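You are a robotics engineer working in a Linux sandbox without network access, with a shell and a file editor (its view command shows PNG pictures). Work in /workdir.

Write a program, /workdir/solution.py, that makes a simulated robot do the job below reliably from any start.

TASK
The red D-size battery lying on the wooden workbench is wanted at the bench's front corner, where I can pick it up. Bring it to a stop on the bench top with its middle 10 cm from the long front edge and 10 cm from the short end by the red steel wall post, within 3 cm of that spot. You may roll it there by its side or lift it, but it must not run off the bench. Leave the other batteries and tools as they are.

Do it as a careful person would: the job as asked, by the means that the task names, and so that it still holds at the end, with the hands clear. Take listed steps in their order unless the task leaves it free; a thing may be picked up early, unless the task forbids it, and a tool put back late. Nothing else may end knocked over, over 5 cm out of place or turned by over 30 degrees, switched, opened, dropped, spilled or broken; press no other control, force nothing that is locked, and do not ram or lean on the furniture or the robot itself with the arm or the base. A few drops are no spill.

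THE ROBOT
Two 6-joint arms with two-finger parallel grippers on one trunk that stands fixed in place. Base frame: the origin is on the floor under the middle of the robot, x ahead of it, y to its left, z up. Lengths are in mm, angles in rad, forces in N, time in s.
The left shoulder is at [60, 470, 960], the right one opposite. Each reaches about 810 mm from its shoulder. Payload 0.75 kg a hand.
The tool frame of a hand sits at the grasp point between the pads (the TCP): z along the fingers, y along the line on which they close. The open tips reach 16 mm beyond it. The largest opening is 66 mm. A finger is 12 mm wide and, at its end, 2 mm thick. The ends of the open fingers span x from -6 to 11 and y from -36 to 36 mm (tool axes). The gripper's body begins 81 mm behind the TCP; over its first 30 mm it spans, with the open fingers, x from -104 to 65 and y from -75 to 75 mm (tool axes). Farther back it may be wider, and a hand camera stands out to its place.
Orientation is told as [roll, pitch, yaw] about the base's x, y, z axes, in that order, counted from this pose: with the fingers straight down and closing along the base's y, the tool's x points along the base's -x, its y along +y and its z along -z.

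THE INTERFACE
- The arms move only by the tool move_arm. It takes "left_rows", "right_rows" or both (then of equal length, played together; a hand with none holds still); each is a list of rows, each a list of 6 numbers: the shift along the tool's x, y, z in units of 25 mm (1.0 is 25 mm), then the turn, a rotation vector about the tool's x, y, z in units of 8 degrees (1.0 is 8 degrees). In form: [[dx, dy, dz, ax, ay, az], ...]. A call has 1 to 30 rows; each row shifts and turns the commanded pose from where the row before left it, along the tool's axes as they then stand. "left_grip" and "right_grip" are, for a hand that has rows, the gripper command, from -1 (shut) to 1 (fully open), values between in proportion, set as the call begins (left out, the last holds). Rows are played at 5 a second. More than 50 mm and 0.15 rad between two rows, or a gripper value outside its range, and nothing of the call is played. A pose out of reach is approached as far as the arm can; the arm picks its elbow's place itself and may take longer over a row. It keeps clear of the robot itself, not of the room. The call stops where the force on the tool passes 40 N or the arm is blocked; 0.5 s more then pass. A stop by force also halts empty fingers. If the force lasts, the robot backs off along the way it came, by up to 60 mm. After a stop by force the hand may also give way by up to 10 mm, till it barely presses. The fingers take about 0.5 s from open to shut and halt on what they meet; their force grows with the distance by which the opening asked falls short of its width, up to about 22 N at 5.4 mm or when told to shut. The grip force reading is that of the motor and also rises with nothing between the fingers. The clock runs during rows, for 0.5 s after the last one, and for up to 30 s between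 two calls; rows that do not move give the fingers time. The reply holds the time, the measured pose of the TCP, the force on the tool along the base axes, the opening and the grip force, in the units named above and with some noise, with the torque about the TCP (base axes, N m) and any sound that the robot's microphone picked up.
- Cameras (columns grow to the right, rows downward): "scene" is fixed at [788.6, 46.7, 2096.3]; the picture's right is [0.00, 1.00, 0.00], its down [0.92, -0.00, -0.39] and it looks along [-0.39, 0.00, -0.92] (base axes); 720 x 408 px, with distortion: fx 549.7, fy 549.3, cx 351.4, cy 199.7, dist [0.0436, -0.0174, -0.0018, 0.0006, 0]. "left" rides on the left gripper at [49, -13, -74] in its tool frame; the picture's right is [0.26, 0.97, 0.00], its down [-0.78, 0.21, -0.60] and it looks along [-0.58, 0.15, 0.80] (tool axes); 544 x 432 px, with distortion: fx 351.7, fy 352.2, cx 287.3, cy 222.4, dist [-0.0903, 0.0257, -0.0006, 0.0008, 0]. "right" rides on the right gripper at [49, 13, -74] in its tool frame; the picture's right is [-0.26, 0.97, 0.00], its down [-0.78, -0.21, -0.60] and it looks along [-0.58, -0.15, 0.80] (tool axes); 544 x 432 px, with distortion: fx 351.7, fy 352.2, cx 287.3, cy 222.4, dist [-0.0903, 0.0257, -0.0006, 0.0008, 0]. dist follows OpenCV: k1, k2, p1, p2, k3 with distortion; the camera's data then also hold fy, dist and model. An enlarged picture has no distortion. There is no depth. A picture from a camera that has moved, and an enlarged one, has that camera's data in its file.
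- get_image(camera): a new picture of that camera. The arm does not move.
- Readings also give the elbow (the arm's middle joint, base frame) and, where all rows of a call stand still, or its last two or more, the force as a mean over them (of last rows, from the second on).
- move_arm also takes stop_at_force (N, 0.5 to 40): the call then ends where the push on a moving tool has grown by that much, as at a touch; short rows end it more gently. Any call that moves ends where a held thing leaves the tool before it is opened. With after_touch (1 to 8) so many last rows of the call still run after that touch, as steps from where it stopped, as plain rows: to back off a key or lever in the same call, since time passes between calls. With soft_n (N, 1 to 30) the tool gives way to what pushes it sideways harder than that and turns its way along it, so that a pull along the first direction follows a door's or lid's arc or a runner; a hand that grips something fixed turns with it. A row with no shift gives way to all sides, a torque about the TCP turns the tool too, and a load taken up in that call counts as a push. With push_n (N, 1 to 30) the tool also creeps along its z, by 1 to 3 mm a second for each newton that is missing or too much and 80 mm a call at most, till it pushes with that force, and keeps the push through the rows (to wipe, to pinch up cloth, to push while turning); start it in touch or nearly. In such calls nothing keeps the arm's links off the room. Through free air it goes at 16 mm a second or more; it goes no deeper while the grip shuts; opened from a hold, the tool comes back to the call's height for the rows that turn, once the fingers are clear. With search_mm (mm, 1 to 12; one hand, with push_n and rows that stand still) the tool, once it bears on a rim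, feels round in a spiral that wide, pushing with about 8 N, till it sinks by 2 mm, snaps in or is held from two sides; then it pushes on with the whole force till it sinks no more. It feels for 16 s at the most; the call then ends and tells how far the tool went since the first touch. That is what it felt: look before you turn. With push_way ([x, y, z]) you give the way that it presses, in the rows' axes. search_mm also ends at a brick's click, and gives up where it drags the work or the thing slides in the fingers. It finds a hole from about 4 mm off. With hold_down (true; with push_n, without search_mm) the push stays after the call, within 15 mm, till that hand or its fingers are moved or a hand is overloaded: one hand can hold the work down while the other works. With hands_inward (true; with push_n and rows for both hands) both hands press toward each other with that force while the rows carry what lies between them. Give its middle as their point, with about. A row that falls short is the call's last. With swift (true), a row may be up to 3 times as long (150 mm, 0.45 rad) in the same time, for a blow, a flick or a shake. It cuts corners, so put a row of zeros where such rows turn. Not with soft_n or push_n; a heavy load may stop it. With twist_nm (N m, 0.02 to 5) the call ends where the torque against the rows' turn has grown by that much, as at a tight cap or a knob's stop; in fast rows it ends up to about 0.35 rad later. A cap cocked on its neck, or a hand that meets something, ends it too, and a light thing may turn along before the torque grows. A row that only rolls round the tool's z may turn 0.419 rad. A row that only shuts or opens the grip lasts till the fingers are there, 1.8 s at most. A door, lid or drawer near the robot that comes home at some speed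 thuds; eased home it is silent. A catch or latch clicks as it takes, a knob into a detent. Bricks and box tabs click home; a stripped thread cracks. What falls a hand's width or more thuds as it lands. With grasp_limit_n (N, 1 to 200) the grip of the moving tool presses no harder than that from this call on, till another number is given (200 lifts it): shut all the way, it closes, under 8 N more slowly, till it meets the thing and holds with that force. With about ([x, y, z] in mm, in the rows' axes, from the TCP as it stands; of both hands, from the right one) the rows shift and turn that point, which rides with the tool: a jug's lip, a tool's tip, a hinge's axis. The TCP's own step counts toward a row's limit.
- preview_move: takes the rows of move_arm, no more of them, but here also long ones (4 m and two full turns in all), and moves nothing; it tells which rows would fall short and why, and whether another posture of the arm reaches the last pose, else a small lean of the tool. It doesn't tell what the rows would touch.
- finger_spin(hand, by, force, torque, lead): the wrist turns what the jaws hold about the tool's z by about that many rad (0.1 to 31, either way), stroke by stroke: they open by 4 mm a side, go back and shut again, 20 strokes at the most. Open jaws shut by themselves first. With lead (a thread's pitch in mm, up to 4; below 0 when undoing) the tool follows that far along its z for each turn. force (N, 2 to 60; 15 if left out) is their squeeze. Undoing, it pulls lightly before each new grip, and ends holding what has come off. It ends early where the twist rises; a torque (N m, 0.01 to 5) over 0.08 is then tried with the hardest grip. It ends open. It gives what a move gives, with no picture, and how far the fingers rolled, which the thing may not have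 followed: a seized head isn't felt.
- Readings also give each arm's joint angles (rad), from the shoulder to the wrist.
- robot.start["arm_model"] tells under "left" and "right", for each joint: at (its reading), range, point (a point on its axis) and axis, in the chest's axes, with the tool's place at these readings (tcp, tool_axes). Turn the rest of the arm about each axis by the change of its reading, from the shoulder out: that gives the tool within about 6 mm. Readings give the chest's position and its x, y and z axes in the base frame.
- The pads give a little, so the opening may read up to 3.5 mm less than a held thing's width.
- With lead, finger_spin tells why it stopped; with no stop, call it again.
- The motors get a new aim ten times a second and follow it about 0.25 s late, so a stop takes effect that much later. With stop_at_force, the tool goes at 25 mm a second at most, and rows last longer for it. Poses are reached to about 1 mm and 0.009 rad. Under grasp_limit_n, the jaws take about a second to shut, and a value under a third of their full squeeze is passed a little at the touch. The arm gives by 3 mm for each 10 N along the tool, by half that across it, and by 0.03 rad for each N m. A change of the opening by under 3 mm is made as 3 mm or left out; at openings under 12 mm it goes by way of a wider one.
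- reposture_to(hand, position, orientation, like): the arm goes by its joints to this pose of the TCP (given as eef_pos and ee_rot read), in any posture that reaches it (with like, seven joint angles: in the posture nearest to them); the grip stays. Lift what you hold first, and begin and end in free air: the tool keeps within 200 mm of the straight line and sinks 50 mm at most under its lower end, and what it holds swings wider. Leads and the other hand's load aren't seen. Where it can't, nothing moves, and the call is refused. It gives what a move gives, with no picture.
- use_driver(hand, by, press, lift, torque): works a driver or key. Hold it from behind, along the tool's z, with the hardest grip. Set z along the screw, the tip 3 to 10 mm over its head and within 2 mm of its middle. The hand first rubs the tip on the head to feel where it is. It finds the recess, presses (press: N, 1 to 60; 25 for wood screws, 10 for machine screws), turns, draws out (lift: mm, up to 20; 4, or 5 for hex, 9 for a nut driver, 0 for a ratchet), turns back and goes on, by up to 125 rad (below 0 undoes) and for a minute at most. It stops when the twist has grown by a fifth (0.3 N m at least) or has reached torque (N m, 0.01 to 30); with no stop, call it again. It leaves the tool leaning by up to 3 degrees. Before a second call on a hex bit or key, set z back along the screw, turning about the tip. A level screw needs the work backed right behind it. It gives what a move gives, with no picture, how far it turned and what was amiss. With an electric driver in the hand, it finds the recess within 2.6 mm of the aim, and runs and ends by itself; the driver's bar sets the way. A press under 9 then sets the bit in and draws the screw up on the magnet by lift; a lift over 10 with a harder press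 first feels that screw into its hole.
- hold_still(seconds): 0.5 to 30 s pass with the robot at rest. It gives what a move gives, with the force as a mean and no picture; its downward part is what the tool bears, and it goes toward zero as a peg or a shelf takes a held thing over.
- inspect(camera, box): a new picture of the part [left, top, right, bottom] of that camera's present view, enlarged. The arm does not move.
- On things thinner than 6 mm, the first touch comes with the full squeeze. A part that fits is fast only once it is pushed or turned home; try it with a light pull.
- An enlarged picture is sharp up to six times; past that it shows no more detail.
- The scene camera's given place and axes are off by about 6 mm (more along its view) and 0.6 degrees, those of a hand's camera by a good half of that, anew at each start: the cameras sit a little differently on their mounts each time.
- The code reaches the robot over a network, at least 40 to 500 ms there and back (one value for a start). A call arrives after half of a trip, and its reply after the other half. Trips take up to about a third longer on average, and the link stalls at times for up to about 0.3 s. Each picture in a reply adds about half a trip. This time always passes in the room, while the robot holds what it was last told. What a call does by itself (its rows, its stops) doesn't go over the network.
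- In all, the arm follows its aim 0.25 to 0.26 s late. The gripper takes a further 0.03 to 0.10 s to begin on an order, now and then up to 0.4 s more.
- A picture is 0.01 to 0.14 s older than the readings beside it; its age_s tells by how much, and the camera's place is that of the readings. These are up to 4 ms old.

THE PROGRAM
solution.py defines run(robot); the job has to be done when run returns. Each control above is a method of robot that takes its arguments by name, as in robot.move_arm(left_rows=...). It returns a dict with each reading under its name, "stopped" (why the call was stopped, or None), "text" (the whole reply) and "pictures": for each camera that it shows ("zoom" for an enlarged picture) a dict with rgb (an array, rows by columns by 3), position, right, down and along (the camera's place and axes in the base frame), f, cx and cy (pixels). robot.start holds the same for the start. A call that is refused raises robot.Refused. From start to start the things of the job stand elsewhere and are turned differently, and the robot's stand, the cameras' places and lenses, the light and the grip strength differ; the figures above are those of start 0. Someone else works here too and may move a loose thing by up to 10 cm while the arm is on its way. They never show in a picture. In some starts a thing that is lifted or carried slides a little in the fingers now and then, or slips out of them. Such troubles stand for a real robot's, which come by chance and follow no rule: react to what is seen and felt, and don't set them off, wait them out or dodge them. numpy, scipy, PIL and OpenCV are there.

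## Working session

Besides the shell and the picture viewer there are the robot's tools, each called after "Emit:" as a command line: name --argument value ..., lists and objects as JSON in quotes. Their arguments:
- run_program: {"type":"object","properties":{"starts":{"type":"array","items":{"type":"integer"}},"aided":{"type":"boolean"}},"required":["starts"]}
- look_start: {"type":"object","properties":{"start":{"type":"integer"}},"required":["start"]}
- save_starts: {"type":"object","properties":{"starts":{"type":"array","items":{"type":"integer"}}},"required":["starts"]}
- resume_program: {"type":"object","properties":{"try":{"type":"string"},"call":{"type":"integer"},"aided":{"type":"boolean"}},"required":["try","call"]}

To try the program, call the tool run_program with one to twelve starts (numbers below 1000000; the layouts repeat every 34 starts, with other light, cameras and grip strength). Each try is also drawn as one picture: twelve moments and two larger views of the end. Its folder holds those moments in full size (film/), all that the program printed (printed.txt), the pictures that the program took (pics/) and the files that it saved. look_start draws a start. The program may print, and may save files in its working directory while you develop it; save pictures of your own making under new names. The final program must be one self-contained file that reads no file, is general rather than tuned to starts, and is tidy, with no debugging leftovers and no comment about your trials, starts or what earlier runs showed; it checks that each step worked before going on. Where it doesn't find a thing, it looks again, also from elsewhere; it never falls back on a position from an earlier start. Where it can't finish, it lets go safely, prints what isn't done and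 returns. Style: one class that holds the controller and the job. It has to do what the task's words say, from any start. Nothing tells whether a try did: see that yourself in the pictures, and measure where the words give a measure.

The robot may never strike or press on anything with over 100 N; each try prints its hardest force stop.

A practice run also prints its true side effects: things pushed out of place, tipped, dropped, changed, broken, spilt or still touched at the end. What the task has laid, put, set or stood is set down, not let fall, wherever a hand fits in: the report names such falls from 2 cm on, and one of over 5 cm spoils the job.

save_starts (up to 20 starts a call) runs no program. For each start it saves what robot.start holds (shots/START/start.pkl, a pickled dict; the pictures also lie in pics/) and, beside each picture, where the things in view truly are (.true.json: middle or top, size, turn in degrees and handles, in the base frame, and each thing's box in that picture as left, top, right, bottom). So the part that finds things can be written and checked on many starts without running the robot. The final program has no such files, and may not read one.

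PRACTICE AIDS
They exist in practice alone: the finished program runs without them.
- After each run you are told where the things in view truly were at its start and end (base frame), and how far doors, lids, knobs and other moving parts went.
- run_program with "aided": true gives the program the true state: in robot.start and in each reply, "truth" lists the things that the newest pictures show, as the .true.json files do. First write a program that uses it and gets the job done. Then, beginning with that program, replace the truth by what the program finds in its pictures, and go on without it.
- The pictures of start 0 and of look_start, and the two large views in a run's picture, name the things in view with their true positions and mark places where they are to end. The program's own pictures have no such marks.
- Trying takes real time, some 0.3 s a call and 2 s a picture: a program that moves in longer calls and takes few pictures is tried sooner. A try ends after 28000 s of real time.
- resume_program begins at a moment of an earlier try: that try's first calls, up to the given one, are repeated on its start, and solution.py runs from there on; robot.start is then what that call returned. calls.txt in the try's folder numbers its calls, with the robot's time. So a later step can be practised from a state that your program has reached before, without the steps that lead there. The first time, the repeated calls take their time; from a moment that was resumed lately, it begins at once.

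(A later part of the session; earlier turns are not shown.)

Emit:
run_program --starts '[227,228,229,230,231,232,233,234,235,236,237]'

```text
start 227: the program ran to its end; ended at 118 s after 58 calls; force stops 0; side effects: none; picture: runs/035_start227/film.png
truly, at the start (base frame, mm): d-size battery middle [328.0, 331.0, 946.0], turned 10.0 degrees; battery tester minus contact middle [403.0, 448.0, 957.0], slid to -0.0 (shut 0.0, open 8.0); battery tester middle [442.0, 470.0, 948.0], turned 0.0 degrees; battery tester test button middle [494.0, 500.0, 967.0], slid to -0.0 (shut 0.0, open 4.0); d-size battery middle [342.0, 646.0, 950.0], turned 0.0 degrees; battery tray middle [380.0, 678.0, 937.0], turned -90.0 degrees; d-size battery middle [417.0, 701.0, 950.0], turned 0.0 degrees; left nail middle [660.0, 520.0, 1001.0], slid to 0.0 (shut 0.0, open 26.0); middle nail middle [730.0, 520.0, 1001.0], slid to 0.0 (shut 0.0, open 26.0); nailing block middle [730.0, 520.0, 962.0], turned 0.0 degrees
truly, at the end (base frame, mm): d-size battery middle [372.0, 198.0, 946.0], turned 9.0 degrees; battery tester middle [442.0, 470.0, 948.0], turned 0.0 degrees; battery tester test button middle [494.0, 500.0, 967.0], slid to -0.0 (shut 0.0, open 4.0); d-size battery middle [342.0, 646.0, 950.0], turned 0.0 degrees
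truly, parts that move: battery tester minus contact slides from 0 (shut) to 8 (open) mm: -0 at the start, -0 to -0 on the way, -0 at the end; battery tester test button slides from 0 (shut) to 4 (open) mm: -0 at the start, -0 to -0 on the way, -0 at the end; left nail slides from 0 (shut) to 26 (open) mm: 0 at the start, 0 to 0 on the way, 0 at the end; middle nail slides from 0 (shut) to 26 (open) mm: 0 at the start, 0 to 0 on the way, 0 at the end
Done: the battery rests 4 mm from the spot; the hands are clear.

start 228: the program ran to its end; ended at 141 s after 66 calls; force stops 0; side effects: none; picture: runs/035_start228/film.png
truly, at the start (base frame, mm): d-size battery middle [454.0, 26.0, 946.0], turned -113.0 degrees; battery tester minus contact middle [552.0, 82.0, 957.0], slid to -0.0 (shut 0.0, open 8.0); battery tester middle [595.0, 70.0, 948.0], turned -45.0 degrees; battery tester test button middle [653.0, 54.0, 967.0], slid to -0.0 (shut 0.0, open 4.0); d-size battery middle [649.0, 265.0, 950.0], turned -45.0 degrees
truly, at the end (base frame, mm): d-size battery middle [369.0, -88.0, 947.0], turned -88.0 degrees
truly, parts that move: battery tester minus contact slides from 0 (shut) to 8 (open) mm: -0 at the start, -0 to -0 on the way, -0 at the end; battery tester test button slides from 0 (shut) to 4 (open) mm: -0 at the start, -0 to -0 on the way, -0 at the end; left nail slides from 0 (shut) to 26 (open) mm: 0 at the start, 0 to 0 on the way, 0 at the end
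Done: the battery rests 5 mm from the spot; the hands are clear.

start 229: the program ran to its end; ended at 188 s after 84 calls; force stops 0; side effects: none; picture: runs/035_start229/film.png
truly, at the start (base frame, mm): d-size battery middle [553.0, 19.0, 946.0], turned 128.0 degrees; battery tester minus contact middle [649.0, 56.0, 957.0], slid to -0.0 (shut 0.0, open 8.0)
truly, at the end (base frame, mm): d-size battery middle [406.0, -55.0, 946.0], turned 127.0 degrees; main bench top top [1167.0, -389.0, 930.0], turned -135.0 degrees
truly, parts that move: battery tester minus contact slides from 0 (shut) to 8 (open) mm: -0 at the start, -0 to -0 on the way, -0 at the end; battery tester test button slides from 0 (shut) to 4 (open) mm: -0 at the start, -0 to -0 on the way, -0 at the end; left nail slides from 0 (shut) to 26 (open) mm: 0 at the start, 0 to 0 on the way, 0 at the end; middle nail slides from 0 (shut) to 26 (open) mm: 0 at the start, 0 to 0 on the way, 0 at the end; right nail slides from 0 (shut) to 26 (open) mm: 0 at the start, 0 to 0 on the way, 0 at the end
Done: the battery rests 4 mm from the spot; the hands are clear.

start 230: the program ran to its end; ended at 206 s after 84 calls; force stops 0; side effects: none; picture: runs/035_start230/film.png
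truly, at the start (base frame, mm): d-size battery middle [535.0, 82.0, 946.0], turned 9.0 degrees; battery tester minus contact middle [599.0, 34.0, 957.0], slid to -0.0 (shut 0.0, open 8.0); battery tester middle [642.0, 23.0, 948.0], turned -45.0 degrees
truly, at the end (base frame, mm): d-size battery middle [406.0, -121.0, 946.0], turned -62.0 degrees
truly, parts that move: battery tester minus contact slides from 0 (shut) to 8 (open) mm: -0 at the start, -0 to -0 on the way, -0 at the end; battery tester test button slides from 0 (shut) to 4 (open) mm: -0 at the start, -0 to -0 on the way, -0 at the end; left nail slides from 0 (shut) to 26 (open) mm: 0 at the start, 0 to 0 on the way, 0 at the end
Done: the battery rests 2 mm from the spot; the hands are clear.

start 231: the program ran to its end; ended at 125 s after 61 calls; force stops 0; side effects: none; picture: runs/035_start231/film.png
truly, at the start (base frame, mm): d-size battery middle [420.0, 23.0, 946.0], turned 75.0 degrees; battery tester minus contact middle [599.0, 60.0, 957.0], slid to -0.0 (shut 0.0, open 8.0); battery tester middle [642.0, 48.0, 948.0], turned -45.0 degrees; battery tester test button middle [700.0, 33.0, 967.0], slid to -0.0 (shut 0.0, open 4.0)
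truly, at the end (base frame, mm): d-size battery middle [405.0, -50.0, 946.0], turned 76.0 degrees
truly, parts that move: battery tester minus contact slides from 0 (shut) to 8 (open) mm: -0 at the start, -0 to -0 on the way, -0 at the end; battery tester test button slides from 0 (shut) to 4 (open) mm: -0 at the start, -0 to -0 on the way, -0 at the end; left nail slides from 0 (shut) to 26 (open) mm: 0 at the start, 0 to 0 on the way, 0 at the end
Done: the battery rests 3 mm from the spot; the hands are clear.

start 232: the program ran to its end; ended at 162 s after 71 calls; force stops 1, the hardest at 40 N; side effects: none; picture: runs/035_start232/film.png
truly, at the start (base frame, mm): d-size battery middle [481.0, -11.0, 946.0], turned 24.0 degrees; battery tester minus contact middle [572.0, -39.0, 957.0], slid to -0.0 (shut 0.0, open 8.0); battery tester middle [614.0, -50.0, 948.0], turned -45.0 degrees; battery tester test button middle [672.0, -66.0, 967.0], slid to -0.0 (shut 0.0, open 4.0); d-size battery middle [668.0, 144.0, 950.0], turned -45.0 degrees
truly, at the end (base frame, mm): d-size battery middle [405.0, -123.0, 946.0], turned 34.0 degrees
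truly, parts that move: battery tester minus contact slides from 0 (shut) to 8 (open) mm: -0 at the start, -0 to -0 on the way, -0 at the end; battery tester test button slides from 0 (shut) to 4 (open) mm: -0 at the start, -0 to -0 on the way, -0 at the end; left nail slides from 0 (shut) to 26 (open) mm: 0 at the start, 0 to 0 on the way, 0 at the end
Done: the battery rests 3 mm from the spot; the hands are clear.

start 233: the program ran to its end; ended at 146 s after 61 calls; force stops 0; side effects: none; picture: runs/035_start233/film.png
truly, at the start (base frame, mm): d-size battery middle [512.0, 8.0, 946.0], turned 176.0 degrees; battery tester minus contact middle [616.0, 18.0, 957.0], slid to -0.0 (shut 0.0, open 8.0); battery tester middle [658.0, 6.0, 948.0], turned -45.0 degrees
truly, at the end (base frame, mm): d-size battery middle [440.0, -156.0, 946.0], turned -171.0 degrees
truly, parts that move: battery tester minus contact slides from 0 (shut) to 8 (open) mm: -0 at the start, -0 to -0 on the way, -0 at the end; battery tester test button slides from 0 (shut) to 4 (open) mm: -0 at the start, -0 to -0 on the way, -0 at the end; left nail slides from 0 (shut) to 26 (open) mm: 0 at the start, 0 to 0 on the way, 0 at the end
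Done: the battery rests 4 mm from the spot; the hands are clear.

start 234: the program ran to its end; ended at 154 s after 69 calls; force stops 0; side effects: none; picture: runs/035_start234/film.png
truly, at the start (base frame, mm): d-size battery middle [506.0, -58.0, 946.0], turned 153.0 degrees; battery tester minus contact middle [626.0, 7.0, 957.0], slid to -0.0 (shut 0.0, open 8.0); battery tester middle [669.0, -4.0, 948.0], turned -45.0 degrees
truly, at the end (base frame, mm): d-size battery middle [373.0, -89.0, 946.0], turned -161.0 degrees
truly, parts that move: battery tester minus contact slides from 0 (shut) to 8 (open) mm: -0 at the start, -0 to -0 on the way, -0 at the end; battery tester test button slides from 0 (shut) to 4 (open) mm: -0 at the start, -0 to -0 on the way, -0 at the end; left nail slides from 0 (shut) to 26 (open) mm: 0 at the start, 0 to 0 on the way, 0 at the end; right nail slides from 0 (shut) to 26 (open) mm: 0 at the start, 0 to 0 on the way, 0 at the end; middle nail slides from 0 (shut) to 26 (open) mm: 0 at the start, 0 to 0 on the way, 0 at the end
Done: the battery rests 2 mm from the spot; the hands are clear.

start 235: the program ran to its end; ended at 125 s after 60 calls; force stops 0; side effects: none; picture: runs/035_start235/film.png
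truly, at the start (base frame, mm): d-size battery middle [370.0, 271.0, 946.0], turned 24.0 degrees; battery tester minus contact middle [431.0, 347.0, 957.0], slid to -0.0 (shut 0.0, open 8.0); d-size battery middle [370.0, 545.0, 950.0], turned 0.0 degrees; battery tester middle [470.0, 369.0, 948.0], turned 0.0 degrees; battery tester test button middle [522.0, 399.0, 967.0], slid to -0.0 (shut 0.0, open 4.0); d-size battery middle [370.0, 600.0, 950.0], turned 0.0 degrees; battery tray middle [408.0, 577.0, 937.0], turned -90.0 degrees; d-size battery middle [445.0, 600.0, 950.0], turned 0.0 degrees; left nail middle [660.0, 520.0, 1001.0], slid to 0.0 (shut 0.0, open 26.0); flat battery tub middle [410.0, 734.0, 955.0], turned -90.0 degrees; middle nail middle [730.0, 520.0, 1001.0], slid to 0.0 (shut 0.0, open 26.0); nailing block middle [730.0, 520.0, 962.0], turned 0.0 degrees
truly, at the end (base frame, mm): d-size battery middle [374.0, 200.0, 946.0], turned 24.0 degrees; battery tester minus contact middle [431.0, 347.0, 957.0], slid to -0.0 (shut 0.0, open 8.0); d-size battery middle [370.0, 545.0, 950.0], turned 0.0 degrees; battery tester middle [470.0, 369.0, 948.0], turned 0.0 degrees; battery tester test button middle [522.0, 399.0, 967.0], slid to -0.0 (shut 0.0, open 4.0); d-size battery middle [370.0, 600.0, 950.0], turned 0.0 degrees; battery tray middle [408.0, 577.0, 937.0], turned -90.0 degrees; d-size battery middle [445.0, 600.0, 950.0], turned 0.0 degrees
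truly, parts that move: battery tester minus contact slides from 0 (shut) to 8 (open) mm: -0 at the start, -0 to -0 on the way, -0 at the end; battery tester test button slides from 0 (shut) to 4 (open) mm: -0 at the start, -0 to -0 on the way, -0 at the end; left nail slides from 0 (shut) to 26 (open) mm: 0 at the start, 0 to 0 on the way, 0 at the end; middle nail slides from 0 (shut) to 26 (open) mm: 0 at the start, 0 to 0 on the way, 0 at the end
Done: the battery rests 4 mm from the spot; the hands are clear.

start 236: the program ran to its end; ended at 129 s after 59 calls; force stops 0; side effects: none; picture: runs/035_start236/film.png
truly, at the start (base frame, mm): d-size battery middle [320.0, 278.0, 946.0], turned 92.0 degrees; battery tester minus contact middle [385.0, 448.0, 957.0], slid to -0.0 (shut 0.0, open 8.0); battery tester middle [424.0, 470.0, 948.0], turned 0.0 degrees; battery tester test button middle [476.0, 500.0, 967.0], slid to -0.0 (shut 0.0, open 4.0); battery tray middle [362.0, 678.0, 937.0], turned -90.0 degrees; d-size battery middle [399.0, 701.0, 950.0], turned 0.0 degrees; left nail middle [660.0, 520.0, 1001.0], slid to 0.0 (shut 0.0, open 26.0)
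truly, at the end (base frame, mm): d-size battery middle [372.0, 200.0, 947.0], turned 91.0 degrees; battery tester minus contact middle [385.0, 448.0, 957.0], slid to -0.0 (shut 0.0, open 8.0); battery tester middle [424.0, 470.0, 948.0], turned 0.0 degrees; battery tester test button middle [476.0, 500.0, 967.0], slid to -0.0 (shut 0.0, open 4.0)
truly, parts that move: battery tester minus contact slides from 0 (shut) to 8 (open) mm: -0 at the start, -0 to -0 on the way, -0 at the end; battery tester test button slides from 0 (shut) to 4 (open) mm: -0 at the start, -0 to -0 on the way, -0 at the end; left nail slides from 0 (shut) to 26 (open) mm: 0 at the start, 0 to 0 on the way, 0 at the end
Done: the battery rests 2 mm from the spot; the hands are clear.

start 237: the program ran to its end; ended at 195 s after 83 calls; force stops 0; side effects: none; picture: runs/035_start237/film.png
truly, at the start (base frame, mm): d-size battery middle [508.0, 91.0, 946.0], turned -94.0 degrees; battery tester minus contact middle [549.0, 10.0, 957.0], slid to -0.0 (shut 0.0, open 8.0); battery tester middle [592.0, -2.0, 948.0], turned -45.0 degrees; battery tester test button middle [650.0, -18.0, 967.0], slid to -0.0 (shut 0.0, open 4.0)
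truly, at the end (base frame, mm): d-size battery middle [376.0, -87.0, 946.0], turned -80.0 degrees
truly, parts that move: battery tester minus contact slides from 0 (shut) to 8 (open) mm: -0 at the start, -0 to -0 on the way, -0 at the end; battery tester test button slides from 0 (shut) to 4 (open) mm: -0 at the start, -0 to -0 on the way, -0 at the end; left nail slides from 0 (shut) to 26 (open) mm: 0 at the start, 0 to 0 on the way, 0 at the end; middle nail slides from 0 (shut) to 26 (open) mm: 0 at the start, 0 to 0 on the way, 0 at the end
Done: the battery rests 4 mm from the spot; the hands are clear.
```

```bash
cd /workdir && for d in runs/033_start* runs/034_start*; do echo "== $d"; cat $d/printed.txt; done
```

```text
== runs/033_start204
Done: the battery rests 2 mm from the spot; the hands are clear.
== runs/033_start205
Done: the battery rests 2 mm from the spot; the hands are clear.
== runs/033_start206
Done: the battery rests 3 mm from the spot; the hands are clear.
== runs/033_start207
Done: the battery rests 3 mm from the spot; the hands are clear.
== runs/033_start208
Done: the battery rests 1 mm from the spot; the hands are clear.
== runs/033_start209
Done: the battery rests 2 mm from the spot; the hands are clear.
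== runs/033_start210
Done: the battery rests 3 mm from the spot; the hands are clear.
== runs/033_start211
Done: the battery rests 2 mm from the spot; the hands are clear.
== runs/033_start212
Done: the battery rests 1 mm from the spot; the hands are clear.
== runs/033_start213
Done: the battery rests 4 mm from the spot; the hands are clear.
== runs/033_start214
Done: the battery rests 1 mm from the spot; the hands are clear.
== runs/033_start215
Done: the battery rests 3 mm from the spot; the hands are clear.
== runs/034_start216
Done: the battery rests 4 mm from the spot; the hands are clear.
== runs/034_start217
Done: the battery rests 2 mm from the spot; the hands are clear.
== runs/034_start218
Done: the battery rests 1 mm from the spot; the hands are clear.
== runs/034_start219
Done: the battery rests 4 mm from the spot; the hands are clear.
== runs/034_start220
Done: the battery rests 2 mm from the spot; the hands are clear.
== runs/034_start221
Done: the battery rests 3 mm from the spot; the hands are clear.
== runs/034_start222
Done: the battery rests 3 mm from the spot; the hands are clear.
== runs/034_start223
Done: the battery rests 2 mm from the spot; the hands are clear.
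== runs/034_start224
Done: the battery rests 0 mm from the spot; the hands are clear.
== runs/034_start225
Done: the battery rests 4 mm from the spot; the hands are clear.
== runs/034_start226
Done: the battery rests 2 mm from the spot; the hands are clear.
```

View /workdir/runs/035_start232/film.png

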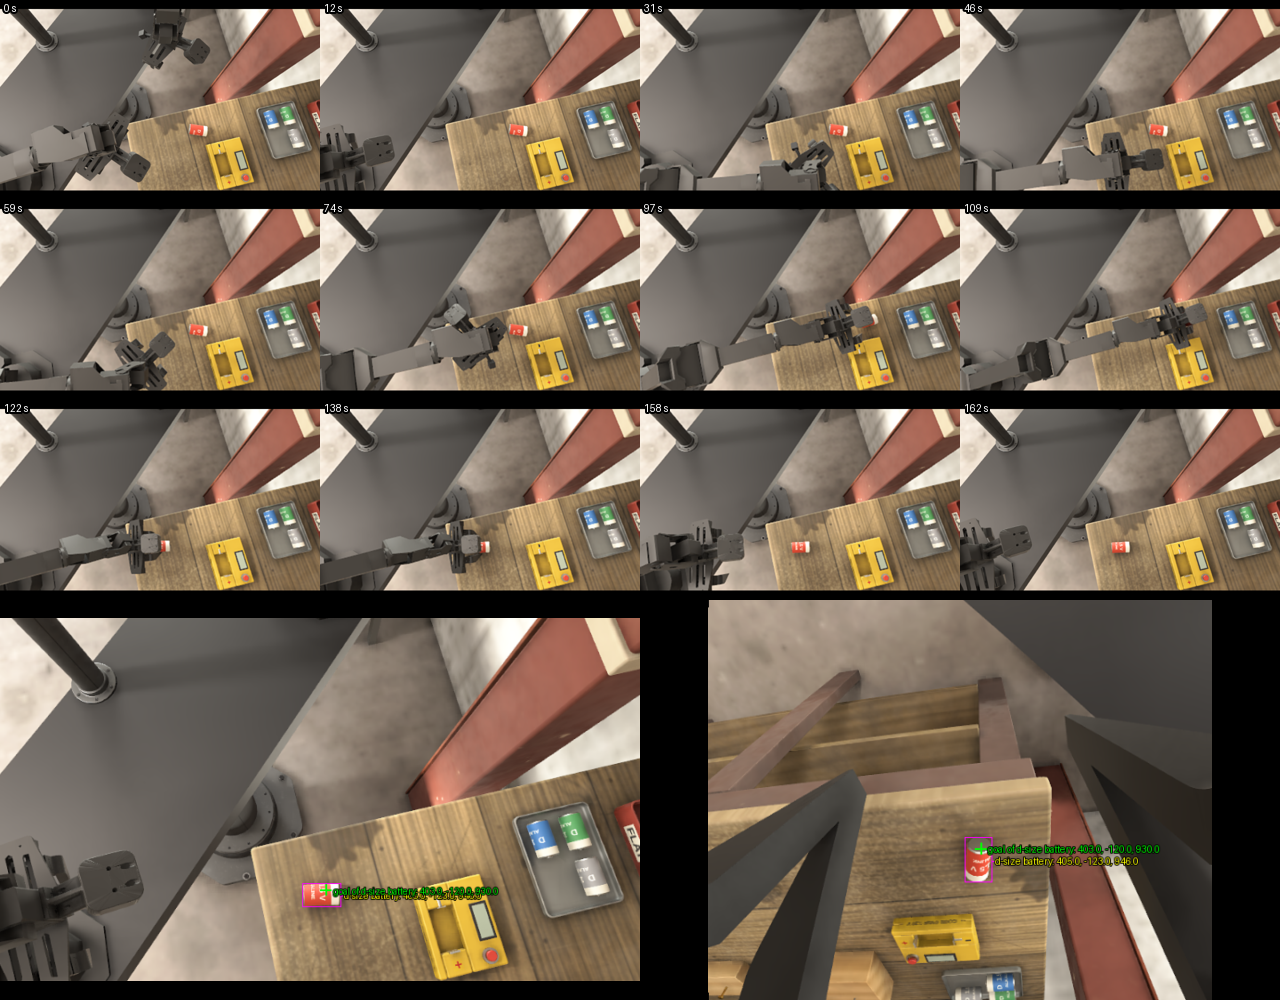

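```bash
cd /workdir && ls runs/035_start232 runs/035_start232/pics runs/035_start232/film && cut -c1-330 runs/035_start232/calls.txt
```

```text
runs/035_start232:
calls.txt
film
film.png
pics
printed.txt
solution.py

runs/035_start232/film:
00_0s.png
01_12s.png
02_31s.png
03_46s.png
04_59s.png
05_74s.png
06_97s.png
07_109s.png
08_122s.png
09_138s.png
10_158s.png
11_162s.png

runs/035_start232/pics:
000_left.json
000_left.png
000_right.json
000_right.png
000_scene.json
000_scene.png
004_scene.json
004_scene.png
005_zoom.json
005_zoom.png
010_right.json
010_right.png
013_right.json
013_right.png
017_right.json
017_right.png
021_right.json
021_right.png
023_right.json
023_right.png
026_right.json
026_right.png
030_right.json
030_right.png
034_right.json
034_right.png
037_right.json
037_right.png
041_right.json
041_right.png
044_right.json
044_right.png
047_right.json
047_right.png
050_right.json
050_right.png
084_right.json
084_right.png
086_right.json
086_right.png
090_scene.json
090_scene.png
091_zoom.json
091_zoom.png
1 6.7 s move_arm
2 11.6 s move_arm
3 11.8 s get_image
4 12.4 s inspect
5 14.3 s move_arm
6 21.3 s move_arm
7 25.2 s move_arm
8 25.4 s get_image
9 30.6 s move_arm
10 30.9 s get_image
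11 37.7 s move_arm
12 39.0 s move_arm
13 39.2 s get_image
14 46.1 s move_arm
15 47.2 s move_arm
16 47.4 s get_image
17 49.7 s move_arm
18 49.9 s get_image
19 52.1 s move_arm
20 52.4 s get_image
21 59.2 s move_arm
22 60.8 s move_arm
23 61.0 s get_image
24 67.9 s move_arm
25 69.2 s move_arm
26 69.4 s get_image
27 74.5 s move_arm
28 74.7 s get_image
29 84.9 s move_arm
30 86.9 s move_arm
31 87.1 s get_image
32 91.6 s move_arm
33 91.8 s get_image
34 97.1 s move_arm
35 97.3 s get_image
36 99.3 s move_arm
37 100.8 s move_arm
38 101.0 s get_image
39 103.5 s move_arm
40 105.5 s move_arm
41 106.8 s move_arm
42 108.3 s move_arm
43 109.5 s move_arm
44 110.6 s move_arm
45 111.8 s move_arm
46 115.5 s move_arm
47 116.8 s move_arm
48 120.8 s move_arm
49 121.9 s move_arm
50 123.4 s move_arm
51 125.2 s move_arm
52 126.7 s move_arm
53 128.2 s move_arm
54 129.8 s move_arm
55 131.3 s move_arm
56 133.3 s move_arm
57 134.4 s move_arm
58 136.0 s move_arm
59 137.5 s move_arm
60 138.7 s move_arm
61 140.8 s move_arm
62 142.0 s hold_still
63 145.4 s move_arm
64 146.7 s move_arm
65 146.9 s get_image
66 149.9 s hold_still
67 150.1 s get_image
68 157.6 s move_arm
69 161.3 s move_arm
70 161.6 s get_image
71 162.0 s inspect
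```

```bash
cd /workdir && sed -n 1,480p solution.py
```

```text
"""Bring the red D-size battery to the front corner of the workbench.

The scene camera gives the rough places of the bench corner and the battery.  A hand then looks
at the bench from several sides, which calibrates its wrist and its camera on the wood grain and
fixes the corner.  The battery is gripped by its sides, carried low, set down by touch and looked
at again.  Lengths are in mm and angles in rad; a pose is a pair (position, axes as columns).
"""
from collections import Counter
from itertools import combinations, product
from types import SimpleNamespace as Record

import cv2
import numpy as np
from scipy import ndimage
from scipy.optimize import least_squares
from scipy.spatial.transform import Rotation

DEG = np.pi / 180
UP = np.array([0.0, 0.0, 1.0])
FINGERS_DOWN = np.diag([-1.0, 1.0, -1.0])

# The job, in the bench's frame: from the corner along the front edge, then along the short end.
SPOT = np.array([100.0, 100.0])
CLOSE_ENOUGH, CLOSE_FROM_AFAR = 15.0, 22.0      # as a hand's camera and the scene camera see it
STEADY = 3.0                    # two sightings of a battery at rest differ by less
SCENE_DOUBT = 42.0              # how far the scene camera may misplace a thing
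SEARCH_RANGE = 900.0            # from a shoulder; a red patch farther off is of no interest
POST_ZONE = (-55.0, 505.0)      # beside the short end, the post takes the room behind this point
USUAL_BENCH_HEIGHT = 920.0      # only where the search for the bench top begins
CLUTTER_HEIGHT = 42.0           # taken for whatever else lies near the battery

# The battery, along its axis from its middle toward the white plus end.
RADIUS, HALF_LENGTH = 16.5, 30.5
SLEEVE, WHITE_BAND = (-29.0, 13.5), (16.0, 20.0, 24.0)
RED = 35.0                      # the least redness of the sleeve

# The arms.  Joints: heading, shoulder, elbow, forearm roll, wrist pitch, spin.
MAX_GAP, EMPTY_GAP, HOLDING_GAPS = 66.0, 4.0, (24.0, 43.0)
LEAST_BEND, EASY_BEND = 17 * DEG, 44 * DEG      # a straighter elbow reads its friction as a load
JOINT_LOW = np.array([-3.0, -1.5, 0.0, -1.5, 0.25, -2.4])
JOINT_HIGH = np.array([3.0, 1.38, 2.8, 1.5, 2.12, 2.4])
JOINT_PLAY = np.array([0.0016, 0.004, 0.0058, 0.0, 0.003, 0.0])    # half the friction dead band
PLAY_PER_REACH = np.array([0.0, 2.7e-5, 0.0, 0.0, 0.0, 0.0])        # it grows with the load
TAKE_UP = 10.0                  # how fast a reversing joint is led across its dead band
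TUCK_RADIUS, TUCK_HEIGHT = 210.0, 230.0         # neither hand nor elbow stands far out from there

# Heights: of a look and of the finger tips over the bench, the others over the grip.
VIEW_HEIGHT, TIP_HEIGHT, NEAR_HEIGHT, CARRY_HEIGHT = 115.0, 4.0, 50.0, 18.0

# Grips to choose from: the hand's lean along the battery and its turn against it, in degrees, its
# offset along the battery and the opening with which it comes down.  The fingers close level.
GRIP_PITCHES, GRIP_SKEWS = (0, 10, 20, 30, 38, 45), (0, -9, 9, -18, 18, -32, 32)
GRIP_SLIDES, GRIP_GAPS = (0, -10, 10), (MAX_GAP, 54, 44)

# The fingers open by these steps, so that the battery gathers no speed as it settles.
RELEASE_GAPS = (34.0, 37.5, 41.0, 44.5, 48.0, 52.0)

# Calibration views: spin, tilt and roll in degrees, then the shift in the bench's frame.
TOUR = ((-120, 0, 0, (0, 0, 0)), (-60, 0, 15, (0, 0, 0)), (-30, 20, -12, (0, 0, -15)),
        (0, 0, 0, (45, -25, 0)), (0, -8, 0, (-20, -20, 25)), (0, 0, 0, (-25, 55, 0)),
        (30, 20, 12, (0, 0, -15)), (60, 0, -15, (0, 0, 0)), (120, 0, 0, (0, 0, 0)))


class BatteryJob:
    """Finds the corner and the battery, moves the battery and checks the result."""

    def __init__(self, robot):
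        self.robot = robot
        self.state = robot.start
        self.arms = [self._describe_arm(name) for name in ("left", "right")]
        self.bench = None               # origin (the corner of the top) and axes
        self.scene = None               # the last scene view with the arms drawn back
        self.scene_shift = np.zeros(3)  # from where the scene camera sees things to where they are
        self.wood = {}                  # the tint of the bench for each camera
        self.wood_views = []            # the views on which the hands were calibrated
        self.close_views = []           # the hands' views of the battery's surroundings
        self.carrying = None            # the plan under which a hand holds the battery
        self.attempts = Counter()       # by hand and lean; a grip that keeps failing gives way to another

    # ---------------------------------------------------------------- the job

    def run(self):
        try:
            self._do_job()
        except (RuntimeError, ValueError, self.robot.Refused) as trouble:
            print(f"Not done: the battery is not known to lie on the corner spot ({trouble}).")
            self._stand_down()

    def _do_job(self):
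        battery = self._find_bench()
        self._measure_corner()
        miss = None
        for _ in range(5):
            second_sighting = miss is not None
            miss = self._deliver(battery or self._search_by_hand())
            battery = self._survey()
            confirmed = battery is not None and self._miss(battery) < CLOSE_FROM_AFAR
            if miss is not None and (confirmed or second_sighting):
                print(f"Done: the battery rests {miss:.0f} mm from the spot; the hands are clear.")
                return
        raise RuntimeError("repeated attempts did not bring it there")

    def _deliver(self, sighting):
        """Work till a hand sees the battery at rest on the spot; return how far off it lies, or None."""
        self.close_views = []
        arm = self._plan(sighting).arm
        self._calibrate(arm)
        before, battery = None, self._look_over(arm, sighting.centre)
        if battery is not None:
            self._align_scene(battery.centre - sighting.centre)
        approaches = 0
        for _ in range(16):
            if battery is None:
                return None
            place = battery.centre
            drift = np.inf if before is None else np.linalg.norm(place - before.centre)
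            if self._miss(battery) < CLOSE_ENOUGH:
                if drift < STEADY:
                    return self._miss(battery)
                self._wait(1.5)
            else:
                plan = self._plan(battery)
                arm = plan.arm
                ready = drift < STEADY and self._is_near(arm, self._backed(plan.grip))
                if not ready:
                    self._calibrate(arm)
                    self._travel(arm, self._backed(plan.grip))
                    approaches += 1
                # Where no second look from above the grip succeeds, two looks from elsewhere will do.
                if ready or (approaches > 3 and drift < 2 * STEADY):
                    place, approaches = self._transfer(plan, battery), 0
            before, battery = battery, self._look(arm) or self._look_over(arm, place)
        return None

    def _transfer(self, plan, battery):
        """Grip, carry and set down the battery; return where it was last known to be."""
        arm = plan.arm
        self.attempts[plan.kind] += 1
        self._set_gap(arm, plan.gap)
        if (self._glide(arm, self._backed(plan.grip, NEAR_HEIGHT - 12), 6, trim=True)
                and self._still_there(arm, battery)
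                and self._glide(arm, self._backed(plan.grip, 10), 6, trim=True)
                and self._glide(arm, plan.grip, 3, trim=True)):
            self._set_gap(arm, 0)
            self.carrying, plan.level = plan, self._pose(arm)[0][2]
            for pose in plan.route:
                if not (self._holding(arm) and self._glide(arm, pose, 8, trim=True)):
                    break
            self._set_down(plan)
        last_known = battery.centre if self.carrying is None else self._pose(arm)[0]
        self._let_go(plan)
        return last_known

    def _set_down(self, plan):
        """Lower the held battery in short steps, to the height of the pick-up or till it stays."""
        arm, stalls = plan.arm, 0
        (x, y, height), axes = self._pose(arm)
        for _ in range(14):
            if not self._holding(arm) or height < plan.level + 0.5 + 2.5 * stalls or stalls == 2:
                return
            self._glide(arm, (np.array([x, y, min(height - 4, plan.level + CARRY_HEIGHT)]), axes), 2)
            before, height = height, self._pose(arm)[0][2]
            stalls = stalls + 1 if height > before - 1 else 0

    def _let_go(self, plan):
        """Ease the fingers off whatever they hold, let it settle between them and draw back."""
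        arm = plan.arm
        if self.carrying is not None and self._gap(arm) > EMPTY_GAP:
            for gap in RELEASE_GAPS + (plan.gap,):
                self._set_gap(arm, max(gap, self._gap(arm)))
            self._wait(0.5)
        self.carrying = None
        self._glide(arm, self._backed(self._pose(arm)), 6)
        self._set_gap(arm, MAX_GAP)

    def _stand_down(self):
        try:
            if self.carrying is not None:
                self._set_down(self.carrying)
                self._let_go(self.carrying)
            for arm in self.arms:
                self._tuck(arm)
        except (RuntimeError, self.robot.Refused) as trouble:
            print(f"The arms could not be drawn back ({trouble}).")

    def _arms_by_nearness(self):
        return sorted(self.arms, key=lambda arm: np.linalg.norm(arm.shoulder - self._from_bench(*SPOT)))

    def _miss(self, battery):
        return np.linalg.norm(self._on_bench(battery.centre)[:2] - SPOT)

    def _on_bench(self, points):
        return (points - self.bench.origin) @ self.bench.axes

    def _from_bench(self, along, back, height=0.0):
        local = np.stack(np.broadcast_arrays(along, back, height), -1)
        return self.bench.origin + local @ self.bench.axes.T

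    # ---------------------------------------------------------------- finding the bench

    def _find_bench(self):
        """Place the corner roughly; return the battery if the scene camera shows it."""
        for view in self._overviews():
            self.bench = self._rough_corner(view)
            if self.bench is not None:
                break
        else:
            raise RuntimeError("no corner of the bench is in sight")
        scene = self._scene_view() if view.arm else view
        self._learn_wood("scene", [scene])
        battery = self._battery_in_scene(scene, height_doubt=25.0)
        if battery is not None:
            ray = self.bench.origin - view.eye
            self.bench.origin = view.eye + ray * (battery.centre[2] - RADIUS - view.eye[2]) / ray[2]
        return battery

    def _overviews(self):
        """Views of the room ahead: by the scene camera, then by each hand, drawn back and turned in."""
        for _ in range(2):
            yield self._scene_view()
        for heading, arm in product((1.1, 0.8), self.arms):
            self._tuck(arm, -np.sign(arm.shoulder[1]) * heading)
            yield self._hand_view(arm)

    def _rough_corner(self, view):
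        """The corner of the wooden top that points at the robot."""
        frame = Record(origin=np.array([450.0, 0.0, USUAL_BENCH_HEIGHT]), axes=np.eye(3))
        ticks = np.arange(-700, 701, 5.0)
        cells = frame.origin + np.stack(np.broadcast_arrays(ticks[:, None], ticks[None, :], 0.0), -1)
        tint, seen = self._tint(view, cells)
        warmth = np.clip((tint[..., 0] + 0.1) * 500, 0, 255).astype(np.uint8)
        limit = cv2.threshold(warmth[seen], 0, 255, cv2.THRESH_OTSU)[0]
        votes = np.where(warmth > limit, 1, -1) * seen
        angles = np.arange(0, 360, 1.5)
        return self._fit_corner(votes, frame, angles, step=5.0, length=400, width=20, least=90)

    def _measure_corner(self):
        """Fix the corner by the camera of the nearer hand, which looks out over both edges."""
        arm = self._arms_by_nearness()[0]
        self._calibrate(arm)
        views = list(self.wood_views)
        ticks = np.arange(-280.0, 281.0)
        for place in (SPOT * 0.6, SPOT * 1.3, None):
            cells = self._from_bench(ticks[:, None], ticks[None, :])
            votes = np.clip(sum(self._wood_votes(view, cells) for view in views), -1, 1)
            angles = np.arange(-4, 4.1, 0.25)
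            bench = self._fit_corner(votes, self.bench, angles, step=1.0, length=240, width=8, least=50)
            if bench is not None and np.linalg.norm(bench.origin - self.bench.origin) < 110:
                self.bench = bench
                return
            if place is not None:
                views += self._tour(arm, self._from_bench(*place), TOUR[::2])
        raise RuntimeError("the edges of the bench could not be measured")

    def _fit_corner(self, votes, frame, angles, step, length, width, least):
        """Match two strips of wood, with none outside them, to a map of votes centred on the frame."""
        half, long, wide = len(votes) // 2, int(length / step), int(width / step)
        ticks = (np.arange(len(votes)) - half - 0.5) * step
        best, best_score = None, 0
        for angle in angles:
            turn = cv2.getRotationMatrix2D((half, half), -angle, 1.0)
            turned = cv2.warpAffine(votes.astype(np.float32), turn, votes.shape)
            edges = []
            for size, across in (((wide, long), 1), ((long, wide), 0)):
                strip = cv2.boxFilter(turned, -1, size, anchor=(0, 0), normalize=False,
                                      borderType=cv2.BORDER_CONSTANT)
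                edges.append(np.minimum(strip, -np.roll(strip, wide, across)) * step / wide)
            axes = frame.axes @ self._turn("Z", angle * DEG)
            along, back, _ = frame.origin @ axes
            facing = np.outer(along + ticks > -50, back + ticks > -50)
            score = (edges[0] + edges[1]) * (np.minimum(*edges) > least) * facing
            row, column = np.unravel_index(score.argmax(), score.shape)
            if score[row, column] > best_score:
                best_score = score[row, column]
                best = Record(origin=frame.origin + axes @ [ticks[row], ticks[column], 0], axes=axes)
        return best

    # ---------------------------------------------------------------- calibrating a hand

    def _calibrate(self, arm):
        """Find the arm's zeros and its camera's mount that make all views of the wood agree."""
        if arm.calibrated:
            return
        views = []
        for place in (SPOT, SPOT + [30, 40]):
            views += self._tour(arm, self._from_bench(*place), TOUR)
            arm.calibrated = self._fit_hand(arm, views)
            if arm.calibrated:
                self.wood_views += views
                return
        raise RuntimeError(f"the {arm.name} camera's views of the bench do not agree")

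    def _tour(self, arm, place, stations):
        views = []
        for spin, tilt, roll, shift in stations:
            aim = place + self.bench.axes @ shift
            pose = self._view_pose(arm, aim, VIEW_HEIGHT + shift[2], spin, tilt, roll)
            self._travel(arm, pose, trim=False)
            views.append(self._hand_view(arm))
        return views

    def _fit_hand(self, arm, views):
        """The first hand also finds the height of the bench, the second its own place by the first."""
        heading, base, level = (0.03, [25, 25, 4], 0) if self.wood_views else (0, [0, 0, 0], 30)
        doubt = np.r_[heading, 0.003, 0.005, [0.035] * 3, [4.0] * 3, [0.006] * 3, base, level]
        first_origin = self.bench.origin
        self._learn_wood(arm.name, views)

        def mismatch(guess, matches):
            values = guess * doubt
            arm.zero, arm.mount = values[:6], values[6:12]
            arm.shoulder = arm.told_shoulder + values[12:15]
            self.bench.origin = first_origin + values[15] * UP
            for view in views:
                self._place_camera(view)
            top = self.bench.origin[2]
            gaps = [self._on_level(match.one, match.here, top) - self._on_level(match.other, match.there, top)
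                    for match in matches]
            return np.concatenate(gaps)[:, :2]

        def residuals(guess, matches, noise):
            gaps = mismatch(guess, matches) / noise
            size = np.linalg.norm(gaps, axis=1, keepdims=True) + 1e-9
            return np.r_[(gaps * np.sqrt(np.log1p(size ** 2)) / size).ravel(), guess]

        guess = np.zeros(len(doubt))
        for step, search, noises in ((1.3, 42, (15, 3)), (0.8, 18, (1.5,)), (0.8, 6, (0.6,))):
            matches = self._match_grain(views, step, search)
            if len(matches) < 4:
                return False
            for noise in noises:
                guess = least_squares(residuals, guess, args=(matches, noise), ftol=1e-5).x
        agree = np.linalg.norm(mismatch(guess, matches), axis=1) < 1.0
        across = np.concatenate([[match.other.arm is not arm] * len(match.here) for match in matches])
        tied_to_other_hand = not self.wood_views or agree[across].sum() >= 15
        return agree[~across].sum() >= 30 and agree.mean() > 0.5 and tied_to_other_hand

    def _match_grain(self, views, step, search, half=20):
        """Pixels at which one of these views and any other view show the same patch of wood."""
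        ticks = np.arange(-search * step, 330.0, step)
        cells = self._from_bench(ticks[:, None], ticks[None, :])
        grains = [(view, *self._grain(view, cells)) for view in views + self.wood_views]
        starts = range(search, len(ticks) - 2 * half - search, half)
        size, matches = 2 * half + 1, []
        for (one, grain, wood), (other, other_grain, other_wood) in combinations(grains, 2):
            if one.arm is not views[0].arm:
                break
            here, there = [], []
            for row, column in product(starts, starts):
                patch = np.s_[row:row + size, column:column + size]
                if not (other_wood[row + half, column + half] and wood[patch].all()):
                    continue
                window = other_grain[row - search:row + size + search, column - search:column + size + search]
                shift = self._peak(cv2.matchTemplate(window, grain[patch], cv2.TM_CCOEFF_NORMED))
                if shift is not None:
                    here.append(cells[row + half, column + half])
                    there.append(here[-1] + self.bench.axes[:, :2] @ (shift - search) * step)
            if here:
                matches.append(Record(one=one, other=other, here=self._project(one, np.array(here)),
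                                      there=self._project(other, np.array(there))))
        return matches

    def _grain(self, view, cells):
        rgb, _ = self._sample(view, cells)
        shade = np.log(rgb.sum(axis=2) + 12)
        grain = cv2.GaussianBlur(shade, (0, 0), 1) - cv2.GaussianBlur(shade, (0, 0), 5)
        wood = (self._wood_votes(view, cells) > 0) & (np.linalg.norm(cells - view.eye, axis=2) < 360)
        wood = cv2.morphologyEx(wood.astype(np.uint8), cv2.MORPH_CLOSE, np.ones((5, 5)))
        wood = cv2.erode(wood, np.ones((9, 9))) > 0
        return np.clip(grain, -0.05, 0.05) * wood, wood

    @staticmethod
    def _peak(score):
        """Where a clear maximum lies, to a fraction of a cell."""
        row, column = np.unravel_index(score.argmax(), score.shape)
        if score[row, column] < 0.65 or not 0 < min(row, column) <= max(row, column) < len(score) - 1:
            return None
        low, top, high = np.array([score[row - 1:row + 2, column], score[row, column - 1:column + 2]]).T
        return np.array([row, column]) + (low - high) / (2 * (low + high - 2 * top) - 1e-9)

    # ---------------------------------------------------------------- finding the battery

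    def _survey(self):
        """Look for the battery with the scene camera, both arms drawn back."""
        for _ in range(2):
            battery = self._battery_in_scene(self._scene_view(), height_doubt=0.5)
            if battery is not None:
                return battery
        return None

    def _battery_in_scene(self, view, height_doubt):
        """Enlarge each red patch on the bench, nearest the spot first, till one is the battery."""
        self.scene = view
        size, half = np.array(view.clear.shape[::-1]), np.array([60, 34])
        for blob in sorted(self._red_blobs(view), key=self._miss)[:5]:
            middle = np.clip(self._project(view, blob.centre), half, size - half).astype(int)
            reply = self.robot.inspect(camera="scene", box=np.r_[middle - half, middle + half].tolist())
            battery = self._battery_in(self._view(reply["pictures"]["zoom"]), height_doubt, 1.3)
            if battery is not None:
                self._hide(view, battery)
                return battery
        return None

    def _align_scene(self, shift):
        """Correct the scene camera by a hand's view of the battery, unless that has clearly moved."""
        shift = np.r_[shift[:2], 0.0]
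        if np.linalg.norm(shift) < SCENE_DOUBT:
            self.scene_shift = self.scene_shift + shift
            self.scene.eye = self.scene.eye + shift

    def _search_by_hand(self):
        """Scan the bench with the cameras of both hands."""
        for arm in self._arms_by_nearness():
            for along, back in ((100, 120), (100, 240), (100, 360), (220, 300), (220, 150)):
                place = self._from_bench(along, back)
                if np.linalg.norm(place - arm.shoulder) < 780:
                    self._calibrate(arm)
                    battery = self._look_over(arm, place, spins=(0,))
                    if battery is not None:
                        return battery
        raise RuntimeError("it is nowhere to be seen")

    def _look_over(self, arm, place, spins=(0, 40, -40)):
        """Look down on a place from several sides, following up any red patch seen near it."""
        spins, height, follow_ups = list(spins), VIEW_HEIGHT, 2
        while spins:
            self._travel(arm, self._view_pose(arm, place, height, spins[0]), trim=False)
            view = self._hand_view(arm)
            battery = self._look(arm, view)
            if battery is not None:
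                return battery
            leads = [blob.centre for blob in self._red_blobs(view)
                     if 12 < np.linalg.norm((blob.centre - place)[:2]) < 160]
            if leads and follow_ups:
                place, follow_ups = min(leads, key=lambda lead: np.linalg.norm(lead - place)), follow_ups - 1
            else:
                spins, height = spins[1:], VIEW_HEIGHT + 45
        return None

    def _look(self, arm, view=None):
        view = view or self._hand_view(arm)
        battery = self._battery_in(view, 1.0, 0.9)
        if battery is not None:
            self._hide(view, battery)
            self.close_views.append(view)
        return battery

    def _still_there(self, arm, battery):
        """True if the hand's camera sees the red sleeve where it was."""
        view = self._hand_view(arm)
        sleeve = self._rims(view, battery.centre, battery.yaw, (-23, -8, 7), share=0.7)
        rgb, seen = self._sample(view, sleeve[None])
        return (self._redness(rgb[seen]) > RED).sum() >= 0.45 * seen.sum()

    @staticmethod
    def _redness(rgb):
        """High for red, also under a white sheen; low for brown, orange and yellow."""
        red, green, blue = np.moveaxis(rgb, -1, 0)
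        return red - green - np.abs(green - blue)

    def _red_blobs(self, view):
        """Red patches on the bench; a higher redness parts the sleeve from the duller post behind it."""
        redness = self._redness(cv2.GaussianBlur(view.rgb, (0, 0), 0.7))
        blobs = []
        for least in RED * np.array([1.0, 1.7, 2.3]):
            joined = cv2.morphologyEx((redness > least).astype(np.uint8), cv2.MORPH_CLOSE, np.ones((5, 5)))
            _, labels, stats, middles = cv2.connectedComponentsWithStats(joined)
            for label in 1 + np.flatnonzero(stats[1:, cv2.CC_STAT_AREA] > 40):
                peak = np.percentile(redness[labels == label], 90)
                patch = ndimage.binary_dilation(labels == label, iterations=2)
                blob = self._blob(view, patch & (redness > 0.33 * peak), middles[label])
                if blob is not None and peak > 1.25 * least:
                    blobs.append(blob)
                    redness[patch] = 0
        return blobs

    def _blob(self, view, patch, middle):
        """A patch with its lettering filled in, if it lies on the bench and has the sleeve's size."""
        centre = self._on_level(view, middle, self.bench.origin[2] + RADIUS)
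        scale = (centre - view.eye) @ view.axes[2] / view.f
```

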